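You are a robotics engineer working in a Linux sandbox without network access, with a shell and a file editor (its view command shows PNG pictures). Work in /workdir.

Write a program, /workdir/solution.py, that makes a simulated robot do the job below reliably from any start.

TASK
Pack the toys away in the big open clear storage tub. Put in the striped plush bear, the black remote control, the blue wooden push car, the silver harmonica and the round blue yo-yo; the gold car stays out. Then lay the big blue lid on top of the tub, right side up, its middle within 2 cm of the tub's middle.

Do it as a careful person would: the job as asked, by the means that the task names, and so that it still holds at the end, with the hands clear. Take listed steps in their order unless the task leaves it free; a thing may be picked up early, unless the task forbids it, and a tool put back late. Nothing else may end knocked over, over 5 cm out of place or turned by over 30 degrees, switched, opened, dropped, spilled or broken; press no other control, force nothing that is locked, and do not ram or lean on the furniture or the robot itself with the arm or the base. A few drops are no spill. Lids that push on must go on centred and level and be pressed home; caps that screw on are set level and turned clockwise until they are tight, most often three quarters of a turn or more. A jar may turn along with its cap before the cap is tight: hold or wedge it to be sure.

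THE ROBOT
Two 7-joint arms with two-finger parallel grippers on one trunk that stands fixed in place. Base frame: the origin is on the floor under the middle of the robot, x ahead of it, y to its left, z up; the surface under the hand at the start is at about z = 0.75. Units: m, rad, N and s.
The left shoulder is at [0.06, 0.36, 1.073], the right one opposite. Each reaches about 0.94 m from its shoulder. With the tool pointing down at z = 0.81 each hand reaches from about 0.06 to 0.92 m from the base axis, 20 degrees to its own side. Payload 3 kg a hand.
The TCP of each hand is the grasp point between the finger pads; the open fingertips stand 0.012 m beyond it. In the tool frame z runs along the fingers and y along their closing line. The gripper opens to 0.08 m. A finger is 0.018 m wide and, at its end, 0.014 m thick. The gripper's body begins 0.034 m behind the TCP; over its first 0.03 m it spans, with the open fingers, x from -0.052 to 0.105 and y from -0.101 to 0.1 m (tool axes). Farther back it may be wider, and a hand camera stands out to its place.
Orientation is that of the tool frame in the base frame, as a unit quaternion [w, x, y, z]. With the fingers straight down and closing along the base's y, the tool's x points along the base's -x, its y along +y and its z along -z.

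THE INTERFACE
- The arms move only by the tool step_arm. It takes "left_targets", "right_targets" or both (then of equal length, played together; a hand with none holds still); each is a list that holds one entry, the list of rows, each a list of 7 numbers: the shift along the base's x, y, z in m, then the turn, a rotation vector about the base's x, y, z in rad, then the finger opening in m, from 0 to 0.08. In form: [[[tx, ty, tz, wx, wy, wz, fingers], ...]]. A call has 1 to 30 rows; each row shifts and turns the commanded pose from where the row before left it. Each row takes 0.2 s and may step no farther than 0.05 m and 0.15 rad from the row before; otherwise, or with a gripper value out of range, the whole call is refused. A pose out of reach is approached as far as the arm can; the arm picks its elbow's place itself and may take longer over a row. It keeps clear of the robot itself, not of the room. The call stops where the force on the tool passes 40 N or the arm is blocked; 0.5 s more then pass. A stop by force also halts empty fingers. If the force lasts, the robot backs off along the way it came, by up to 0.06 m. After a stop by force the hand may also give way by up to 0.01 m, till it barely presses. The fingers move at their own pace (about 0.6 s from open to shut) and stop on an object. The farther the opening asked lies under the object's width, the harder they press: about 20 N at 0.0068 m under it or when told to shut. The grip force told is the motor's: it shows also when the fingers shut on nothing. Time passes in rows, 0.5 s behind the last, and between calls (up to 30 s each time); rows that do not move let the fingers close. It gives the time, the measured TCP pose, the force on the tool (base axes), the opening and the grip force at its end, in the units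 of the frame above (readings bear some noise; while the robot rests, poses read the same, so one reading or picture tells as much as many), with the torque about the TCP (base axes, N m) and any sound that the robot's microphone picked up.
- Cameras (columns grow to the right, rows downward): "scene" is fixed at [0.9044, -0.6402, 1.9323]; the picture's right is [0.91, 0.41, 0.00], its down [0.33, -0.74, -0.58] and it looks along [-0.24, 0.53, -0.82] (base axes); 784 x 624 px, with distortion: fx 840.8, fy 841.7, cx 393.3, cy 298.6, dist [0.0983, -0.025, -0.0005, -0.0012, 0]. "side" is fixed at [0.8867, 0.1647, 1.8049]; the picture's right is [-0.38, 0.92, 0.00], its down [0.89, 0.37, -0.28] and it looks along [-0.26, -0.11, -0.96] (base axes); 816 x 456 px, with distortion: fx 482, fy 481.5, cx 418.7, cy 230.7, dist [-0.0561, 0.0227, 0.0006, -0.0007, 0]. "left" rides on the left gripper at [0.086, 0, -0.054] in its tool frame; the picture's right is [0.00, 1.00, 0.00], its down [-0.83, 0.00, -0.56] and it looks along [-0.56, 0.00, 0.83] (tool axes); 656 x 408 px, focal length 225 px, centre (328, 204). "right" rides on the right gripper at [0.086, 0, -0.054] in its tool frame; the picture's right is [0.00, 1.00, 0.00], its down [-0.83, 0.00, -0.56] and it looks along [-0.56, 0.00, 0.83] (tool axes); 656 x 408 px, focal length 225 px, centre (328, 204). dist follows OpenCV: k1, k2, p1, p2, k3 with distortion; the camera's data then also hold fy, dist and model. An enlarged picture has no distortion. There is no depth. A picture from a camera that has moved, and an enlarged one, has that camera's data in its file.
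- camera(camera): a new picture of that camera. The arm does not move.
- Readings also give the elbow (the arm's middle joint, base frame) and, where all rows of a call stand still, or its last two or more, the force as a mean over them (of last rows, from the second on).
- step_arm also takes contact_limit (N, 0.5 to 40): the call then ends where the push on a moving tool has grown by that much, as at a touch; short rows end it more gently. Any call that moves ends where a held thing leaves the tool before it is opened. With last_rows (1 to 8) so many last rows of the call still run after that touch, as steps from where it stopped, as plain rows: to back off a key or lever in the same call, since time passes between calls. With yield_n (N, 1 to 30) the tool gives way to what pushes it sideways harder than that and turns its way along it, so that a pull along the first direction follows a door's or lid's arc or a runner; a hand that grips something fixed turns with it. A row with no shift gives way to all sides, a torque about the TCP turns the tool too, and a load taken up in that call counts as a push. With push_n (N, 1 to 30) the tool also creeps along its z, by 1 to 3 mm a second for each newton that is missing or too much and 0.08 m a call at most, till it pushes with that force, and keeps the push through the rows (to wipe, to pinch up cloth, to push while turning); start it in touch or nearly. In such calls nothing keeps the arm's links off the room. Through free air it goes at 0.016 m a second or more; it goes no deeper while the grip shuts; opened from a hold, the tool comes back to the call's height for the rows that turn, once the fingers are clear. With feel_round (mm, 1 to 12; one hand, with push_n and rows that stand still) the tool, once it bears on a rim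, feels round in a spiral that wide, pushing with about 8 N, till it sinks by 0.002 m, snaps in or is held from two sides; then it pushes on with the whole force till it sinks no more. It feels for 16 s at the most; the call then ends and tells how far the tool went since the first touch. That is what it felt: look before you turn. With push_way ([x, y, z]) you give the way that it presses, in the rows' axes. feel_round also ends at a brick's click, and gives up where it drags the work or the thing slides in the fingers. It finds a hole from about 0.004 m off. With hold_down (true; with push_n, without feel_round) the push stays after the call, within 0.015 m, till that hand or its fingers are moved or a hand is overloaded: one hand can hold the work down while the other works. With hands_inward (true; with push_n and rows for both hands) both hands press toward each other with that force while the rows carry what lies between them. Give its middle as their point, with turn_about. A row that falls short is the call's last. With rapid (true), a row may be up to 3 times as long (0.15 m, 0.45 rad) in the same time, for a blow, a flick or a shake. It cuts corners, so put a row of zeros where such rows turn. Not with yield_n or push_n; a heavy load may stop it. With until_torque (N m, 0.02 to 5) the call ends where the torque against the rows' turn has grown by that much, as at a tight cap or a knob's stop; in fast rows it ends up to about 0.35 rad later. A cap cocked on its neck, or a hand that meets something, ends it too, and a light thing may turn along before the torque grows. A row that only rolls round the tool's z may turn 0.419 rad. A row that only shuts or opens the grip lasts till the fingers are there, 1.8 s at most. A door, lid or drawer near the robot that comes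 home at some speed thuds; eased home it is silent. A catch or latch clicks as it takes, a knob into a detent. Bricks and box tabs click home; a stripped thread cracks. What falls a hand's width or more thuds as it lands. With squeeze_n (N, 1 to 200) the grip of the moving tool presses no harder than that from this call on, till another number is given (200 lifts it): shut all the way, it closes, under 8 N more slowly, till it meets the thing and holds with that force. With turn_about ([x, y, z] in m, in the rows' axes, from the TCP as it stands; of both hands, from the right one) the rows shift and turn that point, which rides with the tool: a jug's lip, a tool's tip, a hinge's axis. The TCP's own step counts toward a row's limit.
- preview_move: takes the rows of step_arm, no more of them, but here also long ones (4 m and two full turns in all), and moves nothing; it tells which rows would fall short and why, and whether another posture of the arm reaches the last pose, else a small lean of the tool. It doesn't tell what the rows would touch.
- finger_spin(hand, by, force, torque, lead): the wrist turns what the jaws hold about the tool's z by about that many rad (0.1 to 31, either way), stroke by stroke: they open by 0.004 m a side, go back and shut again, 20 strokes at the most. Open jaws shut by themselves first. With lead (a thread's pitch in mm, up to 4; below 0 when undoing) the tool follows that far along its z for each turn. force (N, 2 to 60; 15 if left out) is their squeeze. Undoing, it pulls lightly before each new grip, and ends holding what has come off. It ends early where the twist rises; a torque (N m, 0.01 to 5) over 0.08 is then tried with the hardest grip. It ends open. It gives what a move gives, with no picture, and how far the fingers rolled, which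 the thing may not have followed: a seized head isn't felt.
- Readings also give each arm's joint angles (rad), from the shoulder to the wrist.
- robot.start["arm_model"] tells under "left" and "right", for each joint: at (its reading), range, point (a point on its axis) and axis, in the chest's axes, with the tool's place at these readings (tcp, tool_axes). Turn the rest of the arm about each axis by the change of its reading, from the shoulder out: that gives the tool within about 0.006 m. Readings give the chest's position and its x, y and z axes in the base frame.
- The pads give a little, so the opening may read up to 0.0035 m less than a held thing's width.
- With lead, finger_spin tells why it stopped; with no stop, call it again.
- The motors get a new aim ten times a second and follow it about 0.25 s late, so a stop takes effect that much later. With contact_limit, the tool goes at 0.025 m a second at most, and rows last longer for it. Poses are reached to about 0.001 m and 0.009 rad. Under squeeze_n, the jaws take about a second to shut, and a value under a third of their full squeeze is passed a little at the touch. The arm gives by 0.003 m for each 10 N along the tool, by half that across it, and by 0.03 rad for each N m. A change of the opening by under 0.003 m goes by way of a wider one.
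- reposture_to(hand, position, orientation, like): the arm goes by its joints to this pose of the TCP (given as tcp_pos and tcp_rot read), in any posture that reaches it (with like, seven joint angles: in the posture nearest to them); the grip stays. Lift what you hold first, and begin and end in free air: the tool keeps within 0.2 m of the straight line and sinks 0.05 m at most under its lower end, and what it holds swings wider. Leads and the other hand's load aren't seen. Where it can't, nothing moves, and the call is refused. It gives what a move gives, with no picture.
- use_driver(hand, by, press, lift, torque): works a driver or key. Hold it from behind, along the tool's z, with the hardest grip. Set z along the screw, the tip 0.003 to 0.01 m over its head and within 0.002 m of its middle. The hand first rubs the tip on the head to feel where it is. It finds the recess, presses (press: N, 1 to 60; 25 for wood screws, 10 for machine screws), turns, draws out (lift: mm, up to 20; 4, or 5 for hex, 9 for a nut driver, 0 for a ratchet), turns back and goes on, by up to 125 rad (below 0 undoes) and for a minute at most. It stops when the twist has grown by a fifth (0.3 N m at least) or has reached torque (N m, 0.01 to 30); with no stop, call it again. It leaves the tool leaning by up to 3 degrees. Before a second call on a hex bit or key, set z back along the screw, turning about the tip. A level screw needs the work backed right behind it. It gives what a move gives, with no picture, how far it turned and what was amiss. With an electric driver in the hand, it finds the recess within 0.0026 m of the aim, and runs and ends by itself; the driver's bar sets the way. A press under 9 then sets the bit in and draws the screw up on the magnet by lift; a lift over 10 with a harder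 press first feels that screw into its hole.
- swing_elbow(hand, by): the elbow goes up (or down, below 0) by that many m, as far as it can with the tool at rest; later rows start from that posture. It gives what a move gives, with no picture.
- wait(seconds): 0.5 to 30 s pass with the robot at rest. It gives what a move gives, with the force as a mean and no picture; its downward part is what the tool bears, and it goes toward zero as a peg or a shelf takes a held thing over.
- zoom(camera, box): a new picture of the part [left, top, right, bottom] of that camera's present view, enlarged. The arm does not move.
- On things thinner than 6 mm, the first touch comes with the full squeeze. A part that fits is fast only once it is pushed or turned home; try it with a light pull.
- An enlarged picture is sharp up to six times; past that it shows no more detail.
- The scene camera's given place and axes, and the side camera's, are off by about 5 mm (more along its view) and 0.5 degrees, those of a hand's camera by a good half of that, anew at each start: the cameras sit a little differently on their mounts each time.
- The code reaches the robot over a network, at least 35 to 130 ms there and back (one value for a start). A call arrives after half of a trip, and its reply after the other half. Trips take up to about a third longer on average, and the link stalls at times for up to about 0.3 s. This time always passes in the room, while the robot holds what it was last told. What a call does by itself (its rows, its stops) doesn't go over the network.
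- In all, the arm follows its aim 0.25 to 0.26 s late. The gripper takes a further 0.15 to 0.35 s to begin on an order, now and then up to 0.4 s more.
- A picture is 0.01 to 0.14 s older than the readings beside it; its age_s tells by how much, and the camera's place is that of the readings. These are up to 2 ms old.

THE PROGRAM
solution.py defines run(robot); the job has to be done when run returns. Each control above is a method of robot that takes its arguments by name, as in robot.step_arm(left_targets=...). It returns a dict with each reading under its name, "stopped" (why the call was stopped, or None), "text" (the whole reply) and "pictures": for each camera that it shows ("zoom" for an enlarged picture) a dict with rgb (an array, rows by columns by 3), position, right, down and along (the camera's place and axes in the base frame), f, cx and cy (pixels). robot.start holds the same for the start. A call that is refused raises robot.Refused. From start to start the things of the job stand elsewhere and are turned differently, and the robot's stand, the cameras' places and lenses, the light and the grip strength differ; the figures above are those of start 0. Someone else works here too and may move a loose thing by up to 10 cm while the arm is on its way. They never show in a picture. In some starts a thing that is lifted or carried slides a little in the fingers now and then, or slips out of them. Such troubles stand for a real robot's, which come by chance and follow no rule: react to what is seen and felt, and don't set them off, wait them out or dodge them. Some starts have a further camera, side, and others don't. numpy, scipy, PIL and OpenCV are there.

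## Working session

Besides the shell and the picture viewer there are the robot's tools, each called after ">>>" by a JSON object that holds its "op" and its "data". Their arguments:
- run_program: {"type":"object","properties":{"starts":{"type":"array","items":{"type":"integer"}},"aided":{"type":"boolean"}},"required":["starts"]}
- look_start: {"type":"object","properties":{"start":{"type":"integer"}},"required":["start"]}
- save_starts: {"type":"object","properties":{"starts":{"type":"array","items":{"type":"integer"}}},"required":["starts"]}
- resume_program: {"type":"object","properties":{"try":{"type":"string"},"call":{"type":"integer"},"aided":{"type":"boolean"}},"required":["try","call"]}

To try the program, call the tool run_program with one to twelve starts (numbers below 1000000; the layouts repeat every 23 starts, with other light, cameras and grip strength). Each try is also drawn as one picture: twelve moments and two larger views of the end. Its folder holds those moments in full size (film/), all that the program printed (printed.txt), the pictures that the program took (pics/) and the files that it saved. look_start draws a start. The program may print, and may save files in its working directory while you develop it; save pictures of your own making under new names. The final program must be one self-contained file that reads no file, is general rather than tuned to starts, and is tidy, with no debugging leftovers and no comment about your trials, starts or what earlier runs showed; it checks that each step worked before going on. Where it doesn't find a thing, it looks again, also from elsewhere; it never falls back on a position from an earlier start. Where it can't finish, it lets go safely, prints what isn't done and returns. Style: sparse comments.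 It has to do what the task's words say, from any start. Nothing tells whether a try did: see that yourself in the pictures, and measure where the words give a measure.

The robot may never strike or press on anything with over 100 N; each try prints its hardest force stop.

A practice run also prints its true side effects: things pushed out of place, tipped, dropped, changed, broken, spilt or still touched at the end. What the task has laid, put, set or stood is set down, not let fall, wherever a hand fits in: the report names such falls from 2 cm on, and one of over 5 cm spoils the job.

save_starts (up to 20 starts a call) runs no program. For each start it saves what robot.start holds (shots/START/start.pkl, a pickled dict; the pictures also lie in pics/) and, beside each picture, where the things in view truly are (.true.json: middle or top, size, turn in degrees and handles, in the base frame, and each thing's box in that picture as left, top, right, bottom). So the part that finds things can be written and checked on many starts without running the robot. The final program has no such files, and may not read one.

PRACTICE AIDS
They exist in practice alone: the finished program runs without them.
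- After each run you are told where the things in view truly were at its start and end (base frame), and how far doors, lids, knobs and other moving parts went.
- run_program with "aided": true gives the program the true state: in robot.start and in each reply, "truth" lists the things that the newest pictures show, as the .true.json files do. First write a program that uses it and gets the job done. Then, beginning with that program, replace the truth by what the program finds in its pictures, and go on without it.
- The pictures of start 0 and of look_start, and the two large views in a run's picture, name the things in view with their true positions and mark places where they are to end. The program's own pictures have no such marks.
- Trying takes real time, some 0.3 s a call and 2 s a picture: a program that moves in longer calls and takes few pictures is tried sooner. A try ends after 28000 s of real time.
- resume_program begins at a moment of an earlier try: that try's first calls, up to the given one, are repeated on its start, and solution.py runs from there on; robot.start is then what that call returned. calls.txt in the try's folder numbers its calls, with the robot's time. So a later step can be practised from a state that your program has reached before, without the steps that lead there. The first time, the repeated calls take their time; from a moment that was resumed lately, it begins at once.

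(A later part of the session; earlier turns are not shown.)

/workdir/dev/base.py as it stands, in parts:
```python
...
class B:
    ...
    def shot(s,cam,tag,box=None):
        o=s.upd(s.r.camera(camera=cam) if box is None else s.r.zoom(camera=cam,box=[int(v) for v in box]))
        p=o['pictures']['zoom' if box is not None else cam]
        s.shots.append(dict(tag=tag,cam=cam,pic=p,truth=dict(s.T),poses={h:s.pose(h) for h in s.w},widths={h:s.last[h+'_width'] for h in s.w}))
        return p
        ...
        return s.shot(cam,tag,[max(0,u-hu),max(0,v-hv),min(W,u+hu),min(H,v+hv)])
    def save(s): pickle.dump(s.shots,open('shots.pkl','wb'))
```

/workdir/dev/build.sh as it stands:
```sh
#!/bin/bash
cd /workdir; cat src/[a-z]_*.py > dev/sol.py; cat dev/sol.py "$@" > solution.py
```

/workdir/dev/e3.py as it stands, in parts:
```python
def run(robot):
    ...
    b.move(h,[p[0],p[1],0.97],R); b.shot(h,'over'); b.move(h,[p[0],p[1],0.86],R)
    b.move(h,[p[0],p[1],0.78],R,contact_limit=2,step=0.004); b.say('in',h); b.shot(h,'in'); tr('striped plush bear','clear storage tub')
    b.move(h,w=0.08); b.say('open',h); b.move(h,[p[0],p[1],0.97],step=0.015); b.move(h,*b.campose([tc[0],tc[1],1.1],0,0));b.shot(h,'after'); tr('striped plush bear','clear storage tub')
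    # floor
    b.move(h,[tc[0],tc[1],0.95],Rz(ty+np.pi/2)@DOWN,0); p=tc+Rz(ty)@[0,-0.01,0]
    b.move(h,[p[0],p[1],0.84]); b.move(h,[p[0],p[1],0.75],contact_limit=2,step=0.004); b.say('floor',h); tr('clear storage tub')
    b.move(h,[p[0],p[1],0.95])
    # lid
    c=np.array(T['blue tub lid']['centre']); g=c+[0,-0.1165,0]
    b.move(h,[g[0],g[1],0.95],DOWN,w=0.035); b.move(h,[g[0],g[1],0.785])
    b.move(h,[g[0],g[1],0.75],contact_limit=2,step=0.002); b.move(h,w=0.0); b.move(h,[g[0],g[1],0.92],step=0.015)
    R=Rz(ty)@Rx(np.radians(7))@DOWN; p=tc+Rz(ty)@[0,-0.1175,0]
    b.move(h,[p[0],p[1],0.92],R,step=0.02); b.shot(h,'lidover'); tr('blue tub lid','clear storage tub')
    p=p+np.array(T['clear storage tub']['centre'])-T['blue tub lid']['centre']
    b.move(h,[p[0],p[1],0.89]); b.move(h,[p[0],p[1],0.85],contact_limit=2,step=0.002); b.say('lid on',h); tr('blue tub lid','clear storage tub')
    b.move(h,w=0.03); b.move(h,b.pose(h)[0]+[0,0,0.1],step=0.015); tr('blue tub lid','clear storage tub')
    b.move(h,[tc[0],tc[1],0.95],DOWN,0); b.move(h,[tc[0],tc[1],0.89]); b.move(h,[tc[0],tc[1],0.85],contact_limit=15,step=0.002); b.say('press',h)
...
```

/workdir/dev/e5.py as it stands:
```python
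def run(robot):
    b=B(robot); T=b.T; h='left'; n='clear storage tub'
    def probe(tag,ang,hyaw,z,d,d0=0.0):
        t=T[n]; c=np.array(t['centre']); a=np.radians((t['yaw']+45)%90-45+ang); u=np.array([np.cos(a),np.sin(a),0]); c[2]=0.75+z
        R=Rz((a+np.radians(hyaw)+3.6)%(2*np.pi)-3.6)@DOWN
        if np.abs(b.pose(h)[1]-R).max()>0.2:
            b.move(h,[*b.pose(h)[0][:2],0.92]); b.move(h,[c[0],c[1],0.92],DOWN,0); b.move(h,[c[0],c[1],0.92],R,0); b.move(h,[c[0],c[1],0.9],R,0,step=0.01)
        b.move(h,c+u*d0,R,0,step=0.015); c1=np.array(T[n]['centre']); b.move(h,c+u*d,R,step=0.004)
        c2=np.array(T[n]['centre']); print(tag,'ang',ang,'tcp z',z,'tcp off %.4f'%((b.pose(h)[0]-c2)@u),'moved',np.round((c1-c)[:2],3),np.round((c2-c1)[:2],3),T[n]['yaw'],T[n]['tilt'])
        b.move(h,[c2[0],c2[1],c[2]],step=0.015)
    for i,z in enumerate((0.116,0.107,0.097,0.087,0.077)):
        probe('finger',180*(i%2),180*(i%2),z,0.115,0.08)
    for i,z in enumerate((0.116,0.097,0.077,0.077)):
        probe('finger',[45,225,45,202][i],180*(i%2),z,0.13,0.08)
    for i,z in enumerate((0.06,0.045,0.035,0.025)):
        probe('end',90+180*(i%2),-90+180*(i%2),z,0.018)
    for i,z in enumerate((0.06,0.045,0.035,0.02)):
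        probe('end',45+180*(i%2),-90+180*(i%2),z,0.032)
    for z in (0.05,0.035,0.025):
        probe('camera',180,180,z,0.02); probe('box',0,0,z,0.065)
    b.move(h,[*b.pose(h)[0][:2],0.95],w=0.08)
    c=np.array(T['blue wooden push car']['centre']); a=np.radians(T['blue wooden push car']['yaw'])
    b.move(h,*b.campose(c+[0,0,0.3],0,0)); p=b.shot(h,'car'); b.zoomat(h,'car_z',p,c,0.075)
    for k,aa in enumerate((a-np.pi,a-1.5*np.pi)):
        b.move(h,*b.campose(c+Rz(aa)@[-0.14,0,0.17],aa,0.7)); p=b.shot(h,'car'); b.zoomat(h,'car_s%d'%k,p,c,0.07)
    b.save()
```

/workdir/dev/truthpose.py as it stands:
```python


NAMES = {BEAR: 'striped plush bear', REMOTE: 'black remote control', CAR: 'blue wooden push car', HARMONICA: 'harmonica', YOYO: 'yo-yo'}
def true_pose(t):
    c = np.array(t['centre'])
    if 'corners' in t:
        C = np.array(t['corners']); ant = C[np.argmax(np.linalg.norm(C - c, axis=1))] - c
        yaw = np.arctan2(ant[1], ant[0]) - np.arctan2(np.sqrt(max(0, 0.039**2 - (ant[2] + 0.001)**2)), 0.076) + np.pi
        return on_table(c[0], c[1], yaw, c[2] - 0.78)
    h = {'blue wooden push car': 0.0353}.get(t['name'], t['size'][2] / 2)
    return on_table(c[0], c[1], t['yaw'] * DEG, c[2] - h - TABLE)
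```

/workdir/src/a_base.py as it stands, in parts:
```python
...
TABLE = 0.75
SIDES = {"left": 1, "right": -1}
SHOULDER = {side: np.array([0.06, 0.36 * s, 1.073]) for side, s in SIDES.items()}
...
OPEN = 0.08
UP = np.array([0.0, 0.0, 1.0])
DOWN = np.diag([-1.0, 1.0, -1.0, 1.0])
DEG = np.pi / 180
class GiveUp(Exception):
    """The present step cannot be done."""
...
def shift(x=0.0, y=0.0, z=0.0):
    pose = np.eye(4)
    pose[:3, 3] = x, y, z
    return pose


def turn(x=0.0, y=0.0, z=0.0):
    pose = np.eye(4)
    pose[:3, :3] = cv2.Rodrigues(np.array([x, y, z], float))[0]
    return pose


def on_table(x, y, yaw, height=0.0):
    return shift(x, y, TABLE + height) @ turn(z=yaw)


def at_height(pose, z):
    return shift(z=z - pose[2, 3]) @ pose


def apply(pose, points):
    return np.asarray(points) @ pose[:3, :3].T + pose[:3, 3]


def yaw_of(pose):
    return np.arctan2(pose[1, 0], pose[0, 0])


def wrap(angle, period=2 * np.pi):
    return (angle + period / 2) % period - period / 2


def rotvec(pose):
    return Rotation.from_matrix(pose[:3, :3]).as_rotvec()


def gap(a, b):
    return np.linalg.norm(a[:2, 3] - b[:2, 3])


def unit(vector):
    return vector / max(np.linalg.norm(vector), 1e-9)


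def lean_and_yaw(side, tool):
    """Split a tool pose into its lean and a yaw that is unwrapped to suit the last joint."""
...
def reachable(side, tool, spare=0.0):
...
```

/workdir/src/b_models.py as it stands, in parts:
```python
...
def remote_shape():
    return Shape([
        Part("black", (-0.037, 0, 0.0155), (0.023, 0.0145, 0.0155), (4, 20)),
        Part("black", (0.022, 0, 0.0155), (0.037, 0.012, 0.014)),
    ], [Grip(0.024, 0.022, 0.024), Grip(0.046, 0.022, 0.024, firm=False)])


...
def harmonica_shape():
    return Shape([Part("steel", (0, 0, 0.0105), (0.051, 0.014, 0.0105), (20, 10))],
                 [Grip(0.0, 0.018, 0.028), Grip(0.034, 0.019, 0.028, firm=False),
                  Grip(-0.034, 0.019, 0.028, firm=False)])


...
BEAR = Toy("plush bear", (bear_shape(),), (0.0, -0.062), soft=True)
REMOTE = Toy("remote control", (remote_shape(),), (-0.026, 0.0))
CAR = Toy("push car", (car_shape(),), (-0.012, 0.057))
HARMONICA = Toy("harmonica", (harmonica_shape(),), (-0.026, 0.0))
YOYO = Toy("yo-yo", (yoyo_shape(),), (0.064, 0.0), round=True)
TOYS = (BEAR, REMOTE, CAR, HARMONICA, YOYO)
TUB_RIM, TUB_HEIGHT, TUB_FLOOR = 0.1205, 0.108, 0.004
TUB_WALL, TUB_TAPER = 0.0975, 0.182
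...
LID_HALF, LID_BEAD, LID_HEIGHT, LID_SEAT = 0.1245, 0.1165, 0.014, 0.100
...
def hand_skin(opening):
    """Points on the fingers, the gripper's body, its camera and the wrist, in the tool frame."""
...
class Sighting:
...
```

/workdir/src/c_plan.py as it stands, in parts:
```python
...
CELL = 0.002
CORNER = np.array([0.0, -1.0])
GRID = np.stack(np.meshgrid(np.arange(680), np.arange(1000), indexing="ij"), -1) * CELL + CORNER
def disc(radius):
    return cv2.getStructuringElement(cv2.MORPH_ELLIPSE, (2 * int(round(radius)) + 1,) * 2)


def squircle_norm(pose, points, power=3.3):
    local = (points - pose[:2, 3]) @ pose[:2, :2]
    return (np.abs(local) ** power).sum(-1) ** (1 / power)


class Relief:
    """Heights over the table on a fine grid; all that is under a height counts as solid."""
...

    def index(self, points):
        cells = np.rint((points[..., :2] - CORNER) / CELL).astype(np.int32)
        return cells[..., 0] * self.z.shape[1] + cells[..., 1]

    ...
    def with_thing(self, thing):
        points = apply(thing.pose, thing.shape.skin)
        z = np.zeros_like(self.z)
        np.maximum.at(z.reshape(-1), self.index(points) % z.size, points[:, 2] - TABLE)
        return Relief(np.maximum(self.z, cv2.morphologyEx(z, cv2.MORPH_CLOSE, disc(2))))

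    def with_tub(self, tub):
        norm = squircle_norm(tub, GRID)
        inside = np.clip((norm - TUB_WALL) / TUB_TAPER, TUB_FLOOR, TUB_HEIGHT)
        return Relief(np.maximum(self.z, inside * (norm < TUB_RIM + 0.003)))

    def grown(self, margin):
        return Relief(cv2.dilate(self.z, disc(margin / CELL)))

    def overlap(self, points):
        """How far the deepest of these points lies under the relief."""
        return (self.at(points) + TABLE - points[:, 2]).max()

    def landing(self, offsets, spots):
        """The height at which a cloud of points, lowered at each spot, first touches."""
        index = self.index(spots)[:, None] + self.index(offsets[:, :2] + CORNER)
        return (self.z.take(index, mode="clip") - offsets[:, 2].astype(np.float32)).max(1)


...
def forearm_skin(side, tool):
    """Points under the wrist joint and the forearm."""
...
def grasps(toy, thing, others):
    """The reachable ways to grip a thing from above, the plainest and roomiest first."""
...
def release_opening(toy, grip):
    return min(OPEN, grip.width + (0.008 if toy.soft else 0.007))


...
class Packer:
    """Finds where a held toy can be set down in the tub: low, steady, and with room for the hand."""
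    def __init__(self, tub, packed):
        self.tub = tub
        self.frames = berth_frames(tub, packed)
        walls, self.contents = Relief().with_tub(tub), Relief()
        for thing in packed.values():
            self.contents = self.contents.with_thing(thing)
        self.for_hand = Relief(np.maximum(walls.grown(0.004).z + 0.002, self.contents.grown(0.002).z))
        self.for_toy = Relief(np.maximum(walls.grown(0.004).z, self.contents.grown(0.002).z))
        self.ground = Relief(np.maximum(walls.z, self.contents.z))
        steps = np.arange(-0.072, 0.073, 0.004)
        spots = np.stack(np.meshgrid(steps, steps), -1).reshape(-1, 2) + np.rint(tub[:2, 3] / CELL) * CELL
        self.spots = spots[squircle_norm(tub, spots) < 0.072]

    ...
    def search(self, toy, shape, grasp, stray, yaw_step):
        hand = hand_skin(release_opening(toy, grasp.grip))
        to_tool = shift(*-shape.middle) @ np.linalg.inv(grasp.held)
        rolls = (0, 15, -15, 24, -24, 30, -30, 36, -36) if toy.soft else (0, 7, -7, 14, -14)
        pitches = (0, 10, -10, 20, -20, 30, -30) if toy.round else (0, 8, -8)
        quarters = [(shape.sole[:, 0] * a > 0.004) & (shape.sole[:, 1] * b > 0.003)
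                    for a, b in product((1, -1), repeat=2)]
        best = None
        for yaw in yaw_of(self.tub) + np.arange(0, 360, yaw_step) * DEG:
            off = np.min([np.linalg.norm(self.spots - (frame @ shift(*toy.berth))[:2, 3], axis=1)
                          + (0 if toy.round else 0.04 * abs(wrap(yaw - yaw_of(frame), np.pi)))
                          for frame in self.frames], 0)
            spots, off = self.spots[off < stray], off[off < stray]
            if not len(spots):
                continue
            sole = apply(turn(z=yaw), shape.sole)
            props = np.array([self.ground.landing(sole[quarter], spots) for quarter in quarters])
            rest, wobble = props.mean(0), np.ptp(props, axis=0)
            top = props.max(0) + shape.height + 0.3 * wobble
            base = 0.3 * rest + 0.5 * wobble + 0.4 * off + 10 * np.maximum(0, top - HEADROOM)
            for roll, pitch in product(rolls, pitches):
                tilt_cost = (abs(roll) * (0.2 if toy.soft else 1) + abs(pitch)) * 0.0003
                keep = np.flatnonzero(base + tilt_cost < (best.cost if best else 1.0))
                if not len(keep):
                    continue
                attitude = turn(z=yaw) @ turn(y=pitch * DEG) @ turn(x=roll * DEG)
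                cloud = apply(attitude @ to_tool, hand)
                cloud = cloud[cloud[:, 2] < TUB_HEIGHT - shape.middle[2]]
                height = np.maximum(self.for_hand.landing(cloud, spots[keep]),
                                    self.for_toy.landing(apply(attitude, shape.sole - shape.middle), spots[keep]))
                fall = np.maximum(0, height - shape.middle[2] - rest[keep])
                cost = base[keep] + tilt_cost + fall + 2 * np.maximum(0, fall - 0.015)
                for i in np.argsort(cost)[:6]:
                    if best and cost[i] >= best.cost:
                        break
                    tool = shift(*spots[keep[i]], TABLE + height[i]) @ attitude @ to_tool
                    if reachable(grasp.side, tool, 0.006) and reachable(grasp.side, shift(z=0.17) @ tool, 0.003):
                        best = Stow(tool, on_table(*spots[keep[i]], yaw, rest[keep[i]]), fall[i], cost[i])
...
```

```bash
cd /workdir; python3 - <<'E'
import re
p='src/c_plan.py'; s=open(p).read()
s=s.replace("""        walls, self.contents = Relief().with_tub(tub), Relief()
        for thing in packed.values():
            self.contents = self.contents.with_thing(thing)
        self.for_hand = Relief(np.maximum(walls.grown(0.004).z + 0.002, self.contents.grown(0.002).z))
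        self.for_toy = Relief(np.maximum(walls.grown(0.004).z, self.contents.grown(0.002).z))
        self.ground = Relief(np.maximum(walls.z, self.contents.z))
""","""        walls, hard, soft = Relief().with_tub(tub), Relief(), Relief()
        for toy, thing in packed.items():
            if toy.soft:
                soft = soft.with_thing(thing)
            else:
                hard = hard.with_thing(thing)
        self.ground = walls | hard | soft
        self.padded = walls.grown(0.004) | hard.grown(0.002) | soft
""")
s=s.replace("""np.maximum(self.for_hand.landing(cloud, spots[keep]),
                                    self.for_toy.landing(""","""np.maximum(self.padded.landing(cloud, spots[keep]) + 0.001,
                                    bed.landing(""")
s=s.replace("""        best = None
        for yaw in""","""        bed = self.ground if toy.soft else self.padded
        pull = 1.5 if toy.soft else 0.5
        best = None
        for yaw in""").replace("0.4 * off +","pull * off +")
s=s.replace("""    def index(self, points):""","""    def __or__(self, other):
        return Relief(np.maximum(self.z, other.z))

    def index(self, points):""")
s=s.replace("""        norm = squircle_norm(tub, GRID)
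        inside = np.clip((norm - TUB_WALL) / TUB_TAPER, TUB_FLOOR, TUB_HEIGHT)
        return Relief(np.maximum(self.z, inside * (norm < TUB_RIM + 0.003)))
""","""        i, j = ((tub[:2, 3] - CORNER) / CELL).astype(int)
        window = np.s_[max(0, i - 80):i + 80, max(0, j - 80):j + 80]
        norm = squircle_norm(tub, GRID[window])
        z = np.zeros_like(self.z)
        z[window] = np.clip((norm - TUB_WALL) / TUB_TAPER, TUB_FLOOR, TUB_HEIGHT) * (norm < TUB_RIM + 0.003)
        return self | Relief(z)
""").replace("return Relief(np.maximum(self.z, cv2.morphologyEx(z, cv2.MORPH_CLOSE, disc(2))))","return self | Relief(cv2.morphologyEx(z, cv2.MORPH_CLOSE, disc(2)))")
s+='''

def plan_stow(toy, thing, options, packer):
    """The grasp that gives the best pick and set-down together, with that set-down."""
    best, stows = None, {}
    for grasp in options:
        if (best and grasp.cost > best[0] - 0.3) or len(stows) >= 24:
            break
        key = (grasp.side, np.round(grasp.held, 3).tobytes())
        if not grasp.grip.firm or key in stows:
            continue
        stow = stows[key] = packer.best(toy, thing.shape, grasp)
        if stow and (best is None or grasp.cost + 100 * stow.cost < best[0]):
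            best = (grasp.cost + 100 * stow.cost, grasp, stow)
    return best and best[1:]


def plan_draw(thing, options, others, tub):
    """A grasp, a free place that is easier to pick from, and the lift needed on the way there."""
    sole = apply(thing.pose, thing.shape.sole) - thing.pose[:3, 3]
    spots = GRID[::5, ::5].reshape(-1, 2)
    way = np.linalg.norm(spots - thing.pose[:2, 3], axis=1)
    spots, way = spots[way < 0.3], way[way < 0.3]
    near = others.grown(0.012)
    cost = 4 * way + 1000 * near.landing(sole, spots) + 30 * others.grown(0.034).landing(sole, spots)
    cost += 30 * np.maximum(0, 0.245 - squircle_norm(tub, spots)) + 100 * (spots[:, 0] < 0.42)
    stretch = {side: np.linalg.norm(spots - SHOULDER[side][:2], axis=1) for side in SIDES}
    packers = [side for side in SIDES if np.linalg.norm(tub[:2, 3] - SHOULDER[side][:2]) < 0.78] or SIDES
    cost += 40 * np.maximum(0, np.min([stretch[side] for side in packers], 0) - 0.775)
    best = None
    for grasp in options[:12]:
        hand = apply(grasp.tool, hand_skin(grasp.opening))
        body = np.vstack([hand, forearm_skin(grasp.side, grasp.tool)[::3], sole + thing.pose[:3, 3]])
        for i in np.argsort(cost)[:40]:
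            if cost[i] > 8 or (best and grasp.cost + cost[i] > best[0]):
                break
            move = np.append(spots[i] - thing.pose[:2, 3], TABLE - thing.pose[2, 3])
            tool = shift(*move) @ grasp.tool
            if not reachable(grasp.side, tool):
                continue
            clash = max(0, near.overlap(hand + move), near.overlap(forearm_skin(grasp.side, tool)))
            hurdle = max(near.overlap(body + k * move * (1, 1, 0)) for k in np.linspace(0.1, 1, 10))
            lift = 0.004 if hurdle < 0.001 else hurdle + 0.015
            total = grasp.cost + cost[i] + 600 * clash + (10 if grasp.grip.firm else 60) * lift
            if best is None or total < best[0]:
                best = (total, grasp, move, lift)
    return best and best[1:]


def plan_lid(lid, tub, others):
    """The hand, its pose on the lid's bead, and the number of quarter turns of the lid on the tub."""
    near = others.grown(0.012)
    plans = []
    for side, edge, half_turn, quarter in product(SIDES, range(4), (0, np.pi), range(4)):
        pinch = turn(z=edge * np.pi / 2) @ shift(0, LID_BEAD, 0.0165) @ turn(z=half_turn) @ DOWN
        goal = tub @ shift(z=LID_SEAT) @ turn(z=quarter * np.pi / 2)
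        tools = [lid @ pinch, goal @ pinch]
        if not all(reachable(side, shift(z=dz) @ tool, 0.01) for tool in tools for dz in (0, 0.1)):
            continue
        outer = [SIDES[side] * (tool[1, 3] - thing[1, 3]) / LID_BEAD for tool, thing in zip(tools, (lid, goal))]
        cost = abs(wrap(yaw_of(goal) - yaw_of(lid))) - 0.5 * outer[1] - 0.2 * outer[0]
        cost += 0.2 * sum(abs(lean_and_yaw(side, tool)[2]) for tool in tools)
        cost += 600 * max(0, near.overlap(apply(tools[0], hand_skin(0.04))))
        plans.append((cost, side, pinch, quarter))
    if not plans:
        raise GiveUp("no hand reaches both the lid and the tub")
    return min(plans, key=lambda plan: plan[0])[1:]
'''
open(p,'w').write(s)
p='src/b_models.py'; s=open(p).read()
s=s.replace("(remote_shape(),), (-0.026, 0.0)","(remote_shape(),), (-0.034, 0.006)").replace("(harmonica_shape(),), (-0.026, 0.0)","(harmonica_shape(),), (-0.036, 0.006)").replace("(-0.012, 0.057)","(-0.014, 0.057)").replace("(0.064, 0.0)","(0.058, -0.006)")
open(p,'w').write(s)
E
cat > src/e_arm.py <<'E'


# ---------------------------------------------------------------- moving

TRAVEL = TABLE + 0.22


class Arms:
    """Straight, guarded moves of the two hands, and their latest readings."""

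    def __init__(self, robot):
        self.robot, self.reading = robot, robot.start
        self.aim = {side: self.pose(side) for side in SIDES}
        self.opening = {side: OPEN for side in SIDES}

    def pose(self, side):
        pose = shift(*self.reading[f"{side}_tcp_pos"])
        pose[:3, :3] = Rotation.from_quat(np.roll(self.reading[f"{side}_tcp_rot"], -1)).as_matrix()
        return pose

    def width(self, side):
        return self.reading[f"{side}_width"]

    def rows(self, side, waypoints, stride):
        rows, here = [], self.aim[side]
        for goal in waypoints:
            start, end = (np.r_[pose[:3, 3], np.hstack(lean_and_yaw(side, pose)[:2])] for pose in (here, goal))
            change = end - start
            swing = np.linalg.norm(change[3:6]) + abs(change[6])
            count = int(np.ceil(max(np.linalg.norm(change[:3]) / stride, swing / min(0.14, 5 * stride), 1)))
            pace = np.ones(count) if count < 3 or stride < 0.01 else np.r_[0.3, 0.7, np.ones(count), 0.6, 0.2]
            for part in np.cumsum(pace) / pace.sum():
                state = start + part * change
                there = shift(*state[:3]) @ turn(*state[3:6]) @ turn(z=state[6]) @ DOWN
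                step = np.r_[there[:3, 3] - here[:3, 3], rotvec(there @ np.linalg.inv(here)), self.opening[side]]
                rows.append(step.tolist())
                here = there
        return rows

    def go_both(self, routes, stride=0.04, **options):
        """Follow the waypoints of each hand; tells whether that went through without a stop."""
        rows = {side: self.rows(side, route, stride) for side, route in routes.items()}
        count = max(map(len, rows.values()))
        for side in rows:
            rows[side] += [[0.0] * 6 + [float(self.opening[side])]] * (count - len(rows[side]))
        for first in range(0, count, 30):
            targets = {f"{side}_targets": [rows[side][first:first + 30]] for side in rows}
            self.reading = self.robot.step_arm(**targets, **options)
            if self.reading["stopped"]:
                break
        for side, route in routes.items():
            pose = self.pose(side)
            miss = np.linalg.norm(pose[:3, 3] - route[-1][:3, 3])
            miss += 0.1 * np.linalg.norm(rotvec(np.linalg.inv(pose) @ route[-1]))
            self.aim[side] = pose if self.reading["stopped"] or miss > 0.007 else route[-1]
        return not self.reading["stopped"]

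    def go(self, side, *waypoints, **options):
        return self.go_both({side: waypoints}, **options)

    def feel(self, side, goal, force=2.5):
        """Creep toward the goal; tells whether something was touched."""
        return not self.go(side, goal, stride=0.004, contact_limit=force)

    def set_fingers(self, side, opening, squeeze=200):
        self.opening[side] = opening
        self.go(side, self.aim[side], squeeze_n=squeeze)

    def route(self, side, goal):
        """Up, across at a height that clears the tub, and down."""
        here = self.aim[side]
        over = [at_height(pose, TRAVEL) for pose in (here, goal) if pose[2, 3] < TRAVEL - 0.005]
        return over + [goal]

    def travel(self, side, goal, **options):
        return self.go(side, *self.route(side, goal), **options)

    def park(self, side):
        rest = shift(0.42, 0.47 * SIDES[side], TABLE + 0.33) @ DOWN
        if gap(self.aim[side], rest) > 0.02:
            self.travel(side, rest)
E
cat > src/d_see.py <<'E'


# ---------------------------------------------------------------- seeing

LENS = np.array([0.086, 0.0, -0.054])
LENS_TILT = 34.2 * DEG


def looking_from(x, y, height, heading, slant):
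    """The tool pose that puts its camera at this place, slanted from the vertical toward the heading."""
    attitude = turn(z=heading) @ turn(y=LENS_TILT - slant) @ DOWN
    return shift(x, y, TABLE + height) @ attitude @ shift(*-LENS)
E
cat > src/f_job.py <<'E'


# ---------------------------------------------------------------- the job

SURVEY = ((0.40, 0.24, 0.36, 0, 12), (0.58, 0.36, 0.30, -75, 26), (0.66, 0.22, 0.30, -15, 24))


class Job:
    def __init__(self, robot):
        self.arms = Arms(robot)
        self.eyes = Eyes(robot, self.arms)
        self.tub = self.lid = None
        self.toys = {}
        self.clutter = Relief()

    def survey(self):
        views = []
        for x, y, height, heading, slant in SURVEY:
            self.arms.go_both({side: [looking_from(x, s * y, height, s * heading * DEG, slant * DEG)]
                               for side, s in SIDES.items()})
            views += [self.eyes.shoot(side, "survey") for side in SIDES]
        self.tub = self.eyes.tub()
        self.lid = self.eyes.lid()
        self.toys = {toy: self.eyes.toy(toy) for toy in TOYS}

    def packed(self, but=None):
        return {toy: thing for toy, thing in self.toys.items()
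                if thing and toy is not but and squircle_norm(self.tub, thing.pose[:2, 3]) < TUB_WALL}

    def obstacles(self, but=None):
        relief = self.clutter.with_tub(self.tub)
        for toy, thing in self.toys.items():
            if thing and toy is not but:
                relief = relief.with_thing(thing)
        return relief

    def take_turn(self, side):
        for other in SIDES:
            if other != side:
                self.arms.park(other)

    def pack(self, toy):
        arms = self.arms
        draws = 0
        for attempt in range(8):
            if toy in self.packed():
                return
            thing = self.toys[toy]
            others = self.obstacles(toy)
            options = grasps(toy, thing, others)
            plan = plan_stow(toy, thing, options, Packer(self.tub, self.packed(toy)))
            draw = None
            if plan is None or (draws < 2 and (plan[0].cost > 3 or options[0].cost > 0.4 and plan[1].fall > 0.018)):
                draw = plan_draw(thing, options, others, self.tub)
            if not (plan or draw):
                raise GiveUp(f"no way to grip the {toy.name}")
            grasp = (draw or plan)[0]
            log(toy.name, "plan", plan and (plan[0].side, plan[0].cost, plan[1].fall, plan[1].cost), "draw", draw and (draw[0].side, draw[0].cost, draw[1], draw[2]), grasp.grip, lean_and_yaw(grasp.side, grasp.tool)[0][:2] / DEG)
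            side = grasp.side
            self.take_turn(side)
            arms.opening[side] = OPEN
            arms.travel(side, shift(z=0.1) @ grasp.tool)
            self.eyes.shoot(side, "hover " + toy.name)
            seen = self.toys[toy] = self.eyes.toy(toy)
            if gap(seen.pose, thing.pose) > 0.005:
                log("moved")
                continue
            arms.opening[side] = grasp.opening
            arms.go(side, shift(z=0.06) @ grasp.tool)
            if arms.feel(side, grasp.tool, 4):
                log("touched", arms.pose(side)[:3, 3] - grasp.tool[:3, 3])
            self.eyes.shoot(side, "down " + toy.name)
            seen = self.toys[toy] = self.eyes.toy(toy)
            if gap(seen.pose, thing.pose) > 0.008:
                log("moved late")
                arms.go(side, shift(z=0.1) @ grasp.tool)
                continue
            arms.set_fingers(side, 0.0, 25 if toy.soft else 200)
            log("width", arms.width(side))
            if draw:
                draws += 1
                _, move, lift = draw
                goal = shift(*move) @ grasp.tool
                if arms.go(side, shift(z=lift) @ grasp.tool, shift(z=lift) @ goal, stride=0.012):
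                    arms.feel(side, shift(z=-0.002) @ goal)
                arms.set_fingers(side, grasp.opening)
                arms.go(side, shift(z=0.1) @ arms.aim[side], stride=0.02)
                self.eyes.shoot(side, "drawn " + toy.name)
                self.toys[toy] = self.eyes.toy(toy)
                continue
            stow = plan[1]
            if arms.travel(side, at_height(stow.tool, TRAVEL), stride=0.03):
                self.eyes.shoot(side, "carry " + toy.name)
                self.tub = self.eyes.tub()
                self.toys.update({t: self.eyes.toy(t) for t in TOYS if t is not toy})
                self.eyes.slid(toy, side, grasp)
                stow = Packer(self.tub, self.packed(toy)).best(toy, thing.shape, grasp)
                if arms.travel(side, at_height(stow.tool, TABLE + 0.13 + grasp.grip.z), stride=0.02):
                    arms.feel(side, shift(z=-0.001) @ stow.tool)
                    log("release", arms.pose(side)[:3, 3] - stow.tool[:3, 3], "fall", stow.fall)
                    self.eyes.slid(toy, side, grasp)
            arms.set_fingers(side, release_opening(toy, grasp.grip))
            arms.go(side, at_height(arms.aim[side], TABLE + 0.15), stride=0.015)
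            self.inspect(side)
            log("rest error", self.toys[toy].pose[:3, 3] - stow.rest[:3, 3], "tub", self.tub[:2, 3])
        raise GiveUp(f"the {toy.name} is not in the tub")

    def inspect(self, side):
        yaw = lean_and_yaw(side, self.arms.aim[side])[1]
        self.arms.opening[side] = OPEN
        self.arms.travel(side, on_table(*self.tub[:2, 3], yaw, 0.3) @ shift(-0.015) @ DOWN)
        self.eyes.shoot(side, "inspect")
        self.tub = self.eyes.tub()
        self.toys = {toy: self.eyes.toy(toy) for toy in TOYS}

    def close(self):
        arms = self.arms
        for attempt in range(4):
            self.lid = self.eyes.lid()
            if gap(self.lid, self.tub) < 0.01:
                return
            side, pinch, quarter = plan_lid(self.lid, self.tub, self.obstacles())
            other = "left" if side == "right" else "right"
            log("lid", side, pinch[:3, 3], quarter)
            self.take_turn(side)
            arms.opening[side] = OPEN
            arms.travel(side, looking_from(self.lid[0, 3] - 0.03, self.lid[1, 3], 0.3, 0, 15 * DEG))
            self.eyes.shoot(side, "lid top")
            tool = self.lid @ pinch
            arms.opening[side] = 0.04
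            arms.travel(side, shift(z=0.08) @ tool)
            self.eyes.shoot(side, "lid hover")
            if gap(self.eyes.lid(), self.lid) > 0.004:
                log("lid moved")
                continue
            arms.go(side, shift(z=0.02) @ tool)
            arms.feel(side, shift(z=-0.004) @ tool, 2)
            arms.set_fingers(side, 0.0)
            goal = self.tub @ shift(z=LID_SEAT) @ turn(z=quarter * np.pi / 2) @ pinch
            inward = unit((self.tub[:3, 3] - goal[:3, 3]) * (1, 1, 0))
            goal = shift(*goal[:3, 3]) @ turn(*np.cross(inward, UP) * 7 * DEG) @ shift(*-goal[:3, 3]) @ goal
            if arms.go(side, at_height(tool, TABLE + 0.18), at_height(goal, TABLE + 0.17), at_height(goal, TABLE + 0.145), stride=0.02):
                self.eyes.shoot(side, "lid carry")
                s = SIDES[other]
                arms.travel(other, looking_from(self.tub[0, 3] - 0.03, self.tub[1, 3] + s * 0.27, 0.33, -s * 80 * DEG, 50 * DEG))
                self.eyes.shoot(other, "lid watch")
                self.tub = self.eyes.tub()
                off = (self.tub - self.eyes.lid())[:2, 3]
                log("lid off", off, self.eyes.T["blue tub lid"])
                goal = shift(*off) @ goal
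                arms.go(side, at_height(goal, TABLE + 0.145), stride=0.008)
                arms.feel(side, shift(z=-0.003) @ goal, 3)
                log("lid down", arms.pose(side)[2, 3])
            arms.set_fingers(side, 0.03)
            arms.go(side, shift(z=0.1) @ arms.aim[side], stride=0.015)
            self.eyes.shoot(other, "lid after")
            self.take_turn(side)
            self.inspect(side)
            log(self.eyes.T["blue tub lid"], self.tub[:2, 3])


def run(robot):
    job = Job(robot)
    try:
        job.survey()
        for toy in TOYS:
            job.pack(toy)
        job.close()
    except GiveUp as trouble:
        print("Not done:", trouble)
    for side in SIDES:
        job.arms.park(side)
E
cat > dev/aid1.py <<'E'


import pickle, time
np.set_printoptions(precision=3, suppress=True, linewidth=200)
def fmt(x):
    if isinstance(x, (float, np.floating)): return '%.3f' % x
    if isinstance(x, tuple): return '(' + ' '.join(map(fmt, x)) + ')'
    if isinstance(x, dict): return str({k: v for k, v in x.items() if k in ('centre', 'yaw', 'tilt')})
    return str(x)
def log(*a): print(*map(fmt, a))
TRUTH, SHOTS = {}, []
class Spy:
    def __init__(s, r): s.r = r; s.start = r.start; s.Refused = r.Refused; s.n = 0; s.note(r.start)
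    def note(s, o):
        for t in o.get('truth') or ():
            old = TRUTH.get(t['name'])
            if old and t['name'] in [*NAMES.values(), 'clear storage tub', 'blue tub lid', 'gold toy car'] and 'left_width' in o:
                d = np.subtract(t['centre'], old['centre'])
                if np.linalg.norm(d) > 0.004 and (o['left_gripper_force'] < 3 and o['right_gripper_force'] < 3 or 'tub' == t['name'][-3:]): print('   [call %d t %.0f] %s moved' % (s.n, o['clock'], t['name']), d, 'tilt', t.get('tilt'))
            TRUTH[t['name']] = t
        if o.get('stopped') and 'as much as was asked' not in o['stopped']: print('   [call %d] STOP' % s.n, o['stopped'][:160])
        return o
    def __getattr__(s, k):
        def f(**a):
            s.n += 1
            return s.note(getattr(s.r, k)(**a))
        return f
class Eyes:
    T = TRUTH
    def __init__(s, robot, arms): s.robot, s.arms = robot, arms
    def shoot(s, side, tag):
        o = s.robot.camera(camera=side); p = dict(o['pictures'][side]); p['rgb'] = cv2.imencode('.png', p['rgb'])[1]
        SHOTS.append(dict(tag=tag, side=side, pic=p, truth=dict(TRUTH), reading={k: v for k, v in o.items() if k not in ('pictures', 'truth', 'text')}, last={k: v for k, v in s.arms.reading.items() if k not in ('pictures', 'truth', 'text')}))
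    def tub(s): return on_table(*TRUTH['clear storage tub']['centre'][:2], TRUTH['clear storage tub']['yaw'] * DEG)
    def lid(s): return true_pose(TRUTH['blue tub lid'])
    def toy(s, toy): return Sighting(toy.shapes[0], true_pose(TRUTH[NAMES[toy]]))
    def slid(s, toy, side, grasp):
        t = TRUTH[NAMES[toy]]; h = {BEAR: 0.03, CAR: 0.0353}.get(toy, toy.shapes[0].height / 2)
        log('   in hand', apply(np.linalg.inv(s.arms.pose(side) @ grasp.held), t['centre']) - [0, 0, h], 'w', s.arms.width(side))
_run = run
def run(robot):
    t = time.process_time()
    try: _run(Spy(robot))
    finally: pickle.dump(SHOTS, open('shots.pkl', 'wb')); print('cpu', time.process_time() - t); print(' ' * 3000)
E
dev/build.sh dev/truthpose.py dev/aid1.py
```

```text
(no output)
```

>>> {"op": "run_program", "data": {"starts": [0,16], "aided": true}}

```text
start 0: the program ran to its end; ended at 248 s after 110 calls; force stops 0; side effects: none; picture: runs/008_start0/film.png
truly, at the start (base frame, m): striped plush bear middle [0.68, -0.143, 0.78]; clear storage tub middle [0.562, 0.225, 0.804], turned 159.0 degrees; blue wooden push car middle [0.812, 0.374, 0.785], turned -168.0 degrees; black remote control middle [0.772, -0.191, 0.765], turned 111.0 degrees; yo-yo middle [0.771, 0.215, 0.768], turned -81.0 degrees; harmonica middle [0.697, 0.013, 0.76], turned -14.0 degrees; blue tub lid middle [0.42, -0.098, 0.757], turned -90.0 degrees; black reverse key middle [0.786, -0.188, 0.766], slid to -0.0 (shut 0.0, open 0.002); left car door middle [0.77, -0.306, 0.779], turned to 0.0 degrees (shut 0.0, open 60.0); orange forward key middle [0.799, -0.216, 0.767], slid to -0.0 (shut 0.0, open 0.002); rear axle middle [0.713, -0.34, 0.765], turned to -0.0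 degrees (shut 0.0, open 360.0); battery middle [0.61, 0.435, 0.761], turned 3.0 degrees; gold toy car middle [0.765, -0.339, 0.781], turned -89.0 degrees; battery middle [0.61, 0.47, 0.761], turned 0.0 degrees; right car door middle [0.771, -0.373, 0.779], turned to 0.0 degrees (shut 0.0, open 60.0); left front wheel middle [0.817, -0.302, 0.765], turned to 0.0 degrees (shut 0.0, open 360.0)
truly, at the end (base frame, m): striped plush bear middle [0.62, 0.205, 0.784]; clear storage tub middle [0.56, 0.225, 0.804], turned 159.0 degrees; blue wooden push car middle [0.504, 0.239, 0.789], turned -112.0 degrees; black remote control middle [0.544, 0.199, 0.769], turned 71.0 degrees; yo-yo middle [0.596, 0.286, 0.772], turned -141.0 degrees; harmonica middle [0.542, 0.191, 0.795], turned -112.0 degrees; blue tub lid middle [0.56, 0.224, 0.857], turned -111.0 degrees; battery middle [0.61, 0.47, 0.761], turned 0.0 degrees; battery middle [0.61, 0.435, 0.761], turned 3.0 degrees; battery middle [0.61, 0.505, 0.761], turned -3.0 degrees; white battery tray middle [0.61, 0.47, 0.757], turned -90.0 degrees; rear push car wheels middle [0.518, 0.275, 0.77], turned to -30.1 degrees (shut 0.0, open 360.0); sponge middle [0.6, 0.645, 0.766]; front push car wheels middle [0.49, 0.204, 0.77], turned to -25.5 degrees (shut 0.0, open 360.0); rear axle middle [0.713, -0.34, 0.765], turned to -0.0 degrees (shut 0.0, open 360.0)
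truly, parts that move: black reverse key slides from 0 (shut) to 2 (open) mm: -0 at the start, -0 to -0 on the way, -0 at the end; left car door turns from 0 (shut) to 60 (open) degrees: 0 at the start, 0 to 0 on the way, 0 at the end; orange forward key slides from 0 (shut) to 2 (open) mm: -0 at the start, -0 to -0 on the way, -0 at the end; rear axle turns from 0 (shut) to 360 (open) degrees: -0 at the start, -0 to -0 on the way, -0 at the end; right car door turns from 0 (shut) to 60 (open) degrees: 0 at the start, 0 to 0 on the way, 0 at the end; left front wheel turns from 0 (shut) to 360 (open) degrees: 0 at the start, 0 to 0 on the way, 0 at the end; front push car wheels turns from 0 (shut) to 360 (open) degrees: 0 at the start, -25.5 to 0 on the way, -25.5 at the end; clear pencil case lid turns from 0 (shut) to 110 (open) degrees: 134.7 at the start, 134.7 to 134.7 on the way, 134.7 at the end

start 16: the program ran to its end; ended at 258 s after 110 calls; force stops 0; side effects: none; picture: runs/008_start16/film.png
truly, at the start (base frame, m): striped plush bear middle [0.587, -0.162, 0.78]; clear storage tub middle [0.556, 0.192, 0.804], turned 172.0 degrees; blue wooden push car middle [0.773, 0.149, 0.785], turned 87.0 degrees; black remote control middle [0.756, -0.26, 0.765], turned -6.0 degrees; yo-yo middle [0.896, 0.031, 0.768], turned 78.0 degrees; harmonica middle [0.768, -0.097, 0.76], turned 129.0 degrees; blue tub lid middle [0.37, -0.23, 0.757], turned -90.0 degrees; battery middle [0.56, 0.385, 0.761], turned 3.0 degrees; battery middle [0.56, 0.42, 0.761], turned 0.0 degrees; white battery tray middle [0.56, 0.42, 0.757], turned -90.0 degrees; battery middle [0.56, 0.455, 0.761], turned -3.0 degrees; orange forward key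 middle [0.722, -0.272, 0.767], slid to -0.0 (shut 0.0, open 0.002); black reverse key middle [0.753, -0.274, 0.766], slid to -0.0 (shut 0.0, open 0.002); front push car wheels middle [0.775, 0.187, 0.766], turned to 0.0 degrees (shut 0.0, open 360.0); kitchen scale tare button middle [0.729, 0.42, 0.769], slid to -0.0 (shut 0.0, open 0.002); left car door middle [0.72, -0.437, 0.779], turned to 0.0 degrees (shut 0.0, open 60.0)
truly, at the end (base frame, m): striped plush bear middle [0.618, 0.19, 0.785]; clear storage tub middle [0.55, 0.199, 0.804], turned 171.0 degrees; blue wooden push car middle [0.495, 0.198, 0.789], turned 79.0 degrees; black remote control middle [0.552, 0.233, 0.769], turned -100.0 degrees; yo-yo middle [0.921, 0.045, 0.768], turned 78.0 degrees; harmonica middle [0.549, 0.229, 0.795], turned 81.0 degrees; blue tub lid middle [0.37, -0.23, 0.757], turned -90.0 degrees; battery middle [0.56, 0.455, 0.761], turned -3.0 degrees; battery middle [0.56, 0.42, 0.761], turned 0.0 degrees; white battery tray middle [0.56, 0.42, 0.757], turned -90.0 degrees; battery middle [0.56, 0.385, 0.761], turned 3.0 degrees; sponge middle [0.55, 0.595, 0.766]; rear axle middle [0.663, -0.471, 0.765], turned to -0.0 degrees (shut 0.0, open 360.0); front push car wheels middle [0.503, 0.235, 0.77], turned to -84.0 degrees (shut 0.0, open 360.0); plastic cup middle [0.675, 0.62, 0.8], turned -90.0 degrees; gold toy car middle [0.715, -0.47, 0.781], turned -89.0 degrees
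truly, parts that move: orange forward key slides from 0 (shut) to 2 (open) mm: -0 at the start, -0 to -0 on the way, -0 at the end; black reverse key slides from 0 (shut) to 2 (open) mm: -0 at the start, -0 to -0 on the way, -0 at the end; front push car wheels turns from 0 (shut) to 360 (open) degrees: 0 at the start, -84 to 0 on the way, -84 at the end; kitchen scale tare button slides from 0 (shut) to 2 (open) mm: -0 at the start, -0 to -0 on the way, -0 at the end; left car door turns from 0 (shut) to 60 (open) degrees: 0 at the start, 0 to 0 on the way, 0 at the end; rear axle turns from 0 (shut) to 360 (open) degrees: -0 at the start, -0 to -0 on the way, -0 at the end; rear push car wheels turns from 0 (shut) to 360 (open) degrees: 0 at the start, -87.8 to 0 on the way, -87.8 at the end; clear pencil case lid turns from 0 (shut) to 110 (open) degrees: 134.7 at the start, 134.7 to 134.7 on the way, 134.7 at the end
```

```bash
cd /workdir; for R in $(ls -d runs/* | tail -2); do echo $R; cat $R/printed.txt | sed 's/ *$//' | cut -c1-220; done
```

```text
runs/008_start0
plush bear plan (right 0.500 0.005 0.012) draw None Grip(x=0.0, z=0.038, width=0.066, angle=0.0, firm=True) [-0. -8.]
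width 0.032
   in hand [ 0.    -0.002 -0.   ] w 0.031
release [-0.     0.    -0.001] fall 0.005
   in hand [ 0.    -0.002 -0.001] w 0.031
rest error [0.002 0.001 0.002] tub [0.562 0.225]
remote control plan (right 0.000 0.015 0.019) draw None Grip(x=0.024, z=0.022, width=0.024, angle=0.0, firm=True) [ 0. -0.]
width 0.025
   in hand [0. 0. 0.] w 0.025
release [ 0.    -0.    -0.001] fall 0.015
   in hand [0. 0. 0.] w 0.025
   [call 36 t 81] black remote control moved [-0.001 -0.001 -0.014] tilt 0
rest error [-0.001 -0.001  0.   ] tub [0.562 0.225]
push car plan (left 0.000 0.002 0.005) draw None Grip(x=-0.0135, z=0.055, width=0.057, angle=1.5707963267948966, firm=True) [ 0. -0.]
width 0.056
   in hand [-0.005 -0.001 -0.001] w 0.056
release [ 0.001 -0.001  0.   ] fall 0.002
   in hand [-0.005 -0.001 -0.001] w 0.056
rest error [ 0.002  0.004 -0.   ] tub [0.562 0.225]
harmonica plan (left 0.000 0.002 0.016) draw None Grip(x=0.0, z=0.018, width=0.028, angle=0.0, firm=True) [ 0. -0.]
   [call 58 t 131] harmonica moved [ 0.059 -0.013  0.   ] tilt 0
   [call 59 t 134] harmonica moved [ 0.011 -0.002  0.   ] tilt 0
moved late
harmonica plan (left 0.500 0.002 0.016) draw None Grip(x=0.0, z=0.018, width=0.028, angle=0.0, firm=True) [-1.935 -7.762]
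width 0.027
   in hand [-0.001  0.     0.001] w 0.027
release [ 0.002 -0.001  0.   ] fall 0.002
   in hand [0.    0.    0.001] w 0.027
   [call 72 t 164] blue wooden push car moved [-0.004  0.003  0.   ] tilt 0
rest error [-0.    -0.001  0.001] tub [0.56  0.225]
yo-yo plan (left 0.500 0.016 0.028) draw None Grip(x=0.0, z=0.029, width=0.055, angle=0.0, firm=True) [6.217 5.035]
width 0.053
   in hand [0.    0.    0.001] w 0.053
release [-0.001 -0.    -0.002] fall 0.016
   in hand [ 0.001 -0.     0.   ] w 0.053
   [call 86 t 198] yo-yo moved [ 0.005  0.004 -0.014] tilt 0
rest error [0.004 0.003 0.   ] tub [0.56  0.225]
lid left [-0.117  0.     0.017] 1
lid off [0.001 0.003] {'centre': [0.559, 0.222, 0.872], 'yaw': -111.0, 'tilt': 6}
lid down 0.869
{'centre': [0.56, 0.224, 0.857], 'yaw': -111.0, 'tilt': 0} [0.56  0.225]
cpu 6.8113687259999995

runs/008_start16
plush bear plan (left 0.000 0.004 0.016) draw None Grip(x=0.0, z=0.038, width=0.066, angle=0.0, firm=True) [ 0. -0.]
width 0.033
   in hand [ 0.001 -0.002 -0.001] w 0.030
release [ 0. -0.  0.] fall 0.004
   in hand [ 0.001 -0.001 -0.001] w 0.030
   [call 22 t 45] striped plush bear moved [ 0.005  0.001 -0.002] tilt None
   [call 23 t 48] striped plush bear moved [ 0.005 -0.001  0.   ] tilt None
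rest error [ 0.012 -0.001  0.002] tub [0.556 0.192]
remote control plan (right 0.000 0.012 0.014) draw None Grip(x=0.024, z=0.022, width=0.024, angle=0.0, firm=True) [ 0. -0.]
width 0.025
   in hand [-0.001  0.001  0.   ] w 0.025
release [ 0.  0. -0.] fall 0.012
   in hand [-0.001  0.001  0.   ] w 0.025
   [call 39 t 88] black remote control moved [-0.002 -0.003 -0.011] tilt 0
rest error [-0.001 -0.002  0.   ] tub [0.556 0.192]
push car plan (left 0.000 0.005 0.008) draw None Grip(x=-0.0135, z=0.055, width=0.057, angle=1.5707963267948966, firm=True) [ 0. -0.]
width 0.056
   in hand [-0.005  0.002 -0.   ] w 0.056
release [0.    0.001 0.   ] fall 0.005
   in hand [-0.005  0.003  0.   ] w 0.056
   [call 55 t 127] blue wooden push car moved [-0.002  0.    -0.006] tilt 0
rest error [-0.005 -0.004 -0.   ] tub [0.556 0.192]
harmonica plan (right 0.000 0.003 0.014) draw None Grip(x=0.0, z=0.018, width=0.028, angle=0.0, firm=True) [ 0. -0.]
width 0.028
   [call 66] STOP stopped in row 12 (right hand): the held thing left the tool; the commanded pose is now the measured one
rest error [ 0.229 -0.308 -0.034] tub [0.556 0.192]
harmonica plan (right 0.000 0.003 0.014) draw None Grip(x=0.0, z=0.018, width=0.028, angle=0.0, firm=True) [ 0. -0.]
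width 0.027
   in hand [-0.002 -0.    -0.002] w 0.027
release [-0.002  0.001  0.   ] fall 0.003
   in hand [-0.001  0.001 -0.002] w 0.027
rest error [-0.003 -0.     0.001] tub [0.556 0.192]
yo-yo plan None draw (left 9.458 [-0.106 -0.131  0.   ] 0.030) Grip(x=0.016, z=0.03, width=0.055, angle=0.0, firm=False) [ -1.283 -38.687]
   [call 90 t 213] clear storage tub moved [-0.002  0.001  0.005] tilt 3
   [call 90 t 213] blue wooden push car moved [-0.003 -0.012  0.007] tilt 3
   [call 90 t 213] black remote control moved [-0.002  0.001  0.007] tilt 3
   [call 90 t 213] harmonica moved [-0.001 -0.001  0.006] tilt 4
   [call 90] STOP stopped in row 16 (left hand): the arm was blocked (forearm on something outside); the commanded pose is now the measured one
touched [ 0.008 -0.001  0.022]
   [call 92 t 215] clear storage tub moved [-0.001  0.002 -0.005] tilt 0
width 0.000
yo-yo plan None draw (left 7.614 [-0.134 -0.129  0.   ] 0.029) Grip(x=0.016, z=0.03, width=0.055, angle=0.0, firm=False) [ -1.989 -37.948]
   [call 101] STOP stopped in row 16 (left hand): the arm was blocked (forearm on something outside); the commanded pose is now the measured one
touched [ 0.005 -0.002  0.015]
width 0.000
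Not done: no way to grip the yo-yo
cpu 5.224459115
```

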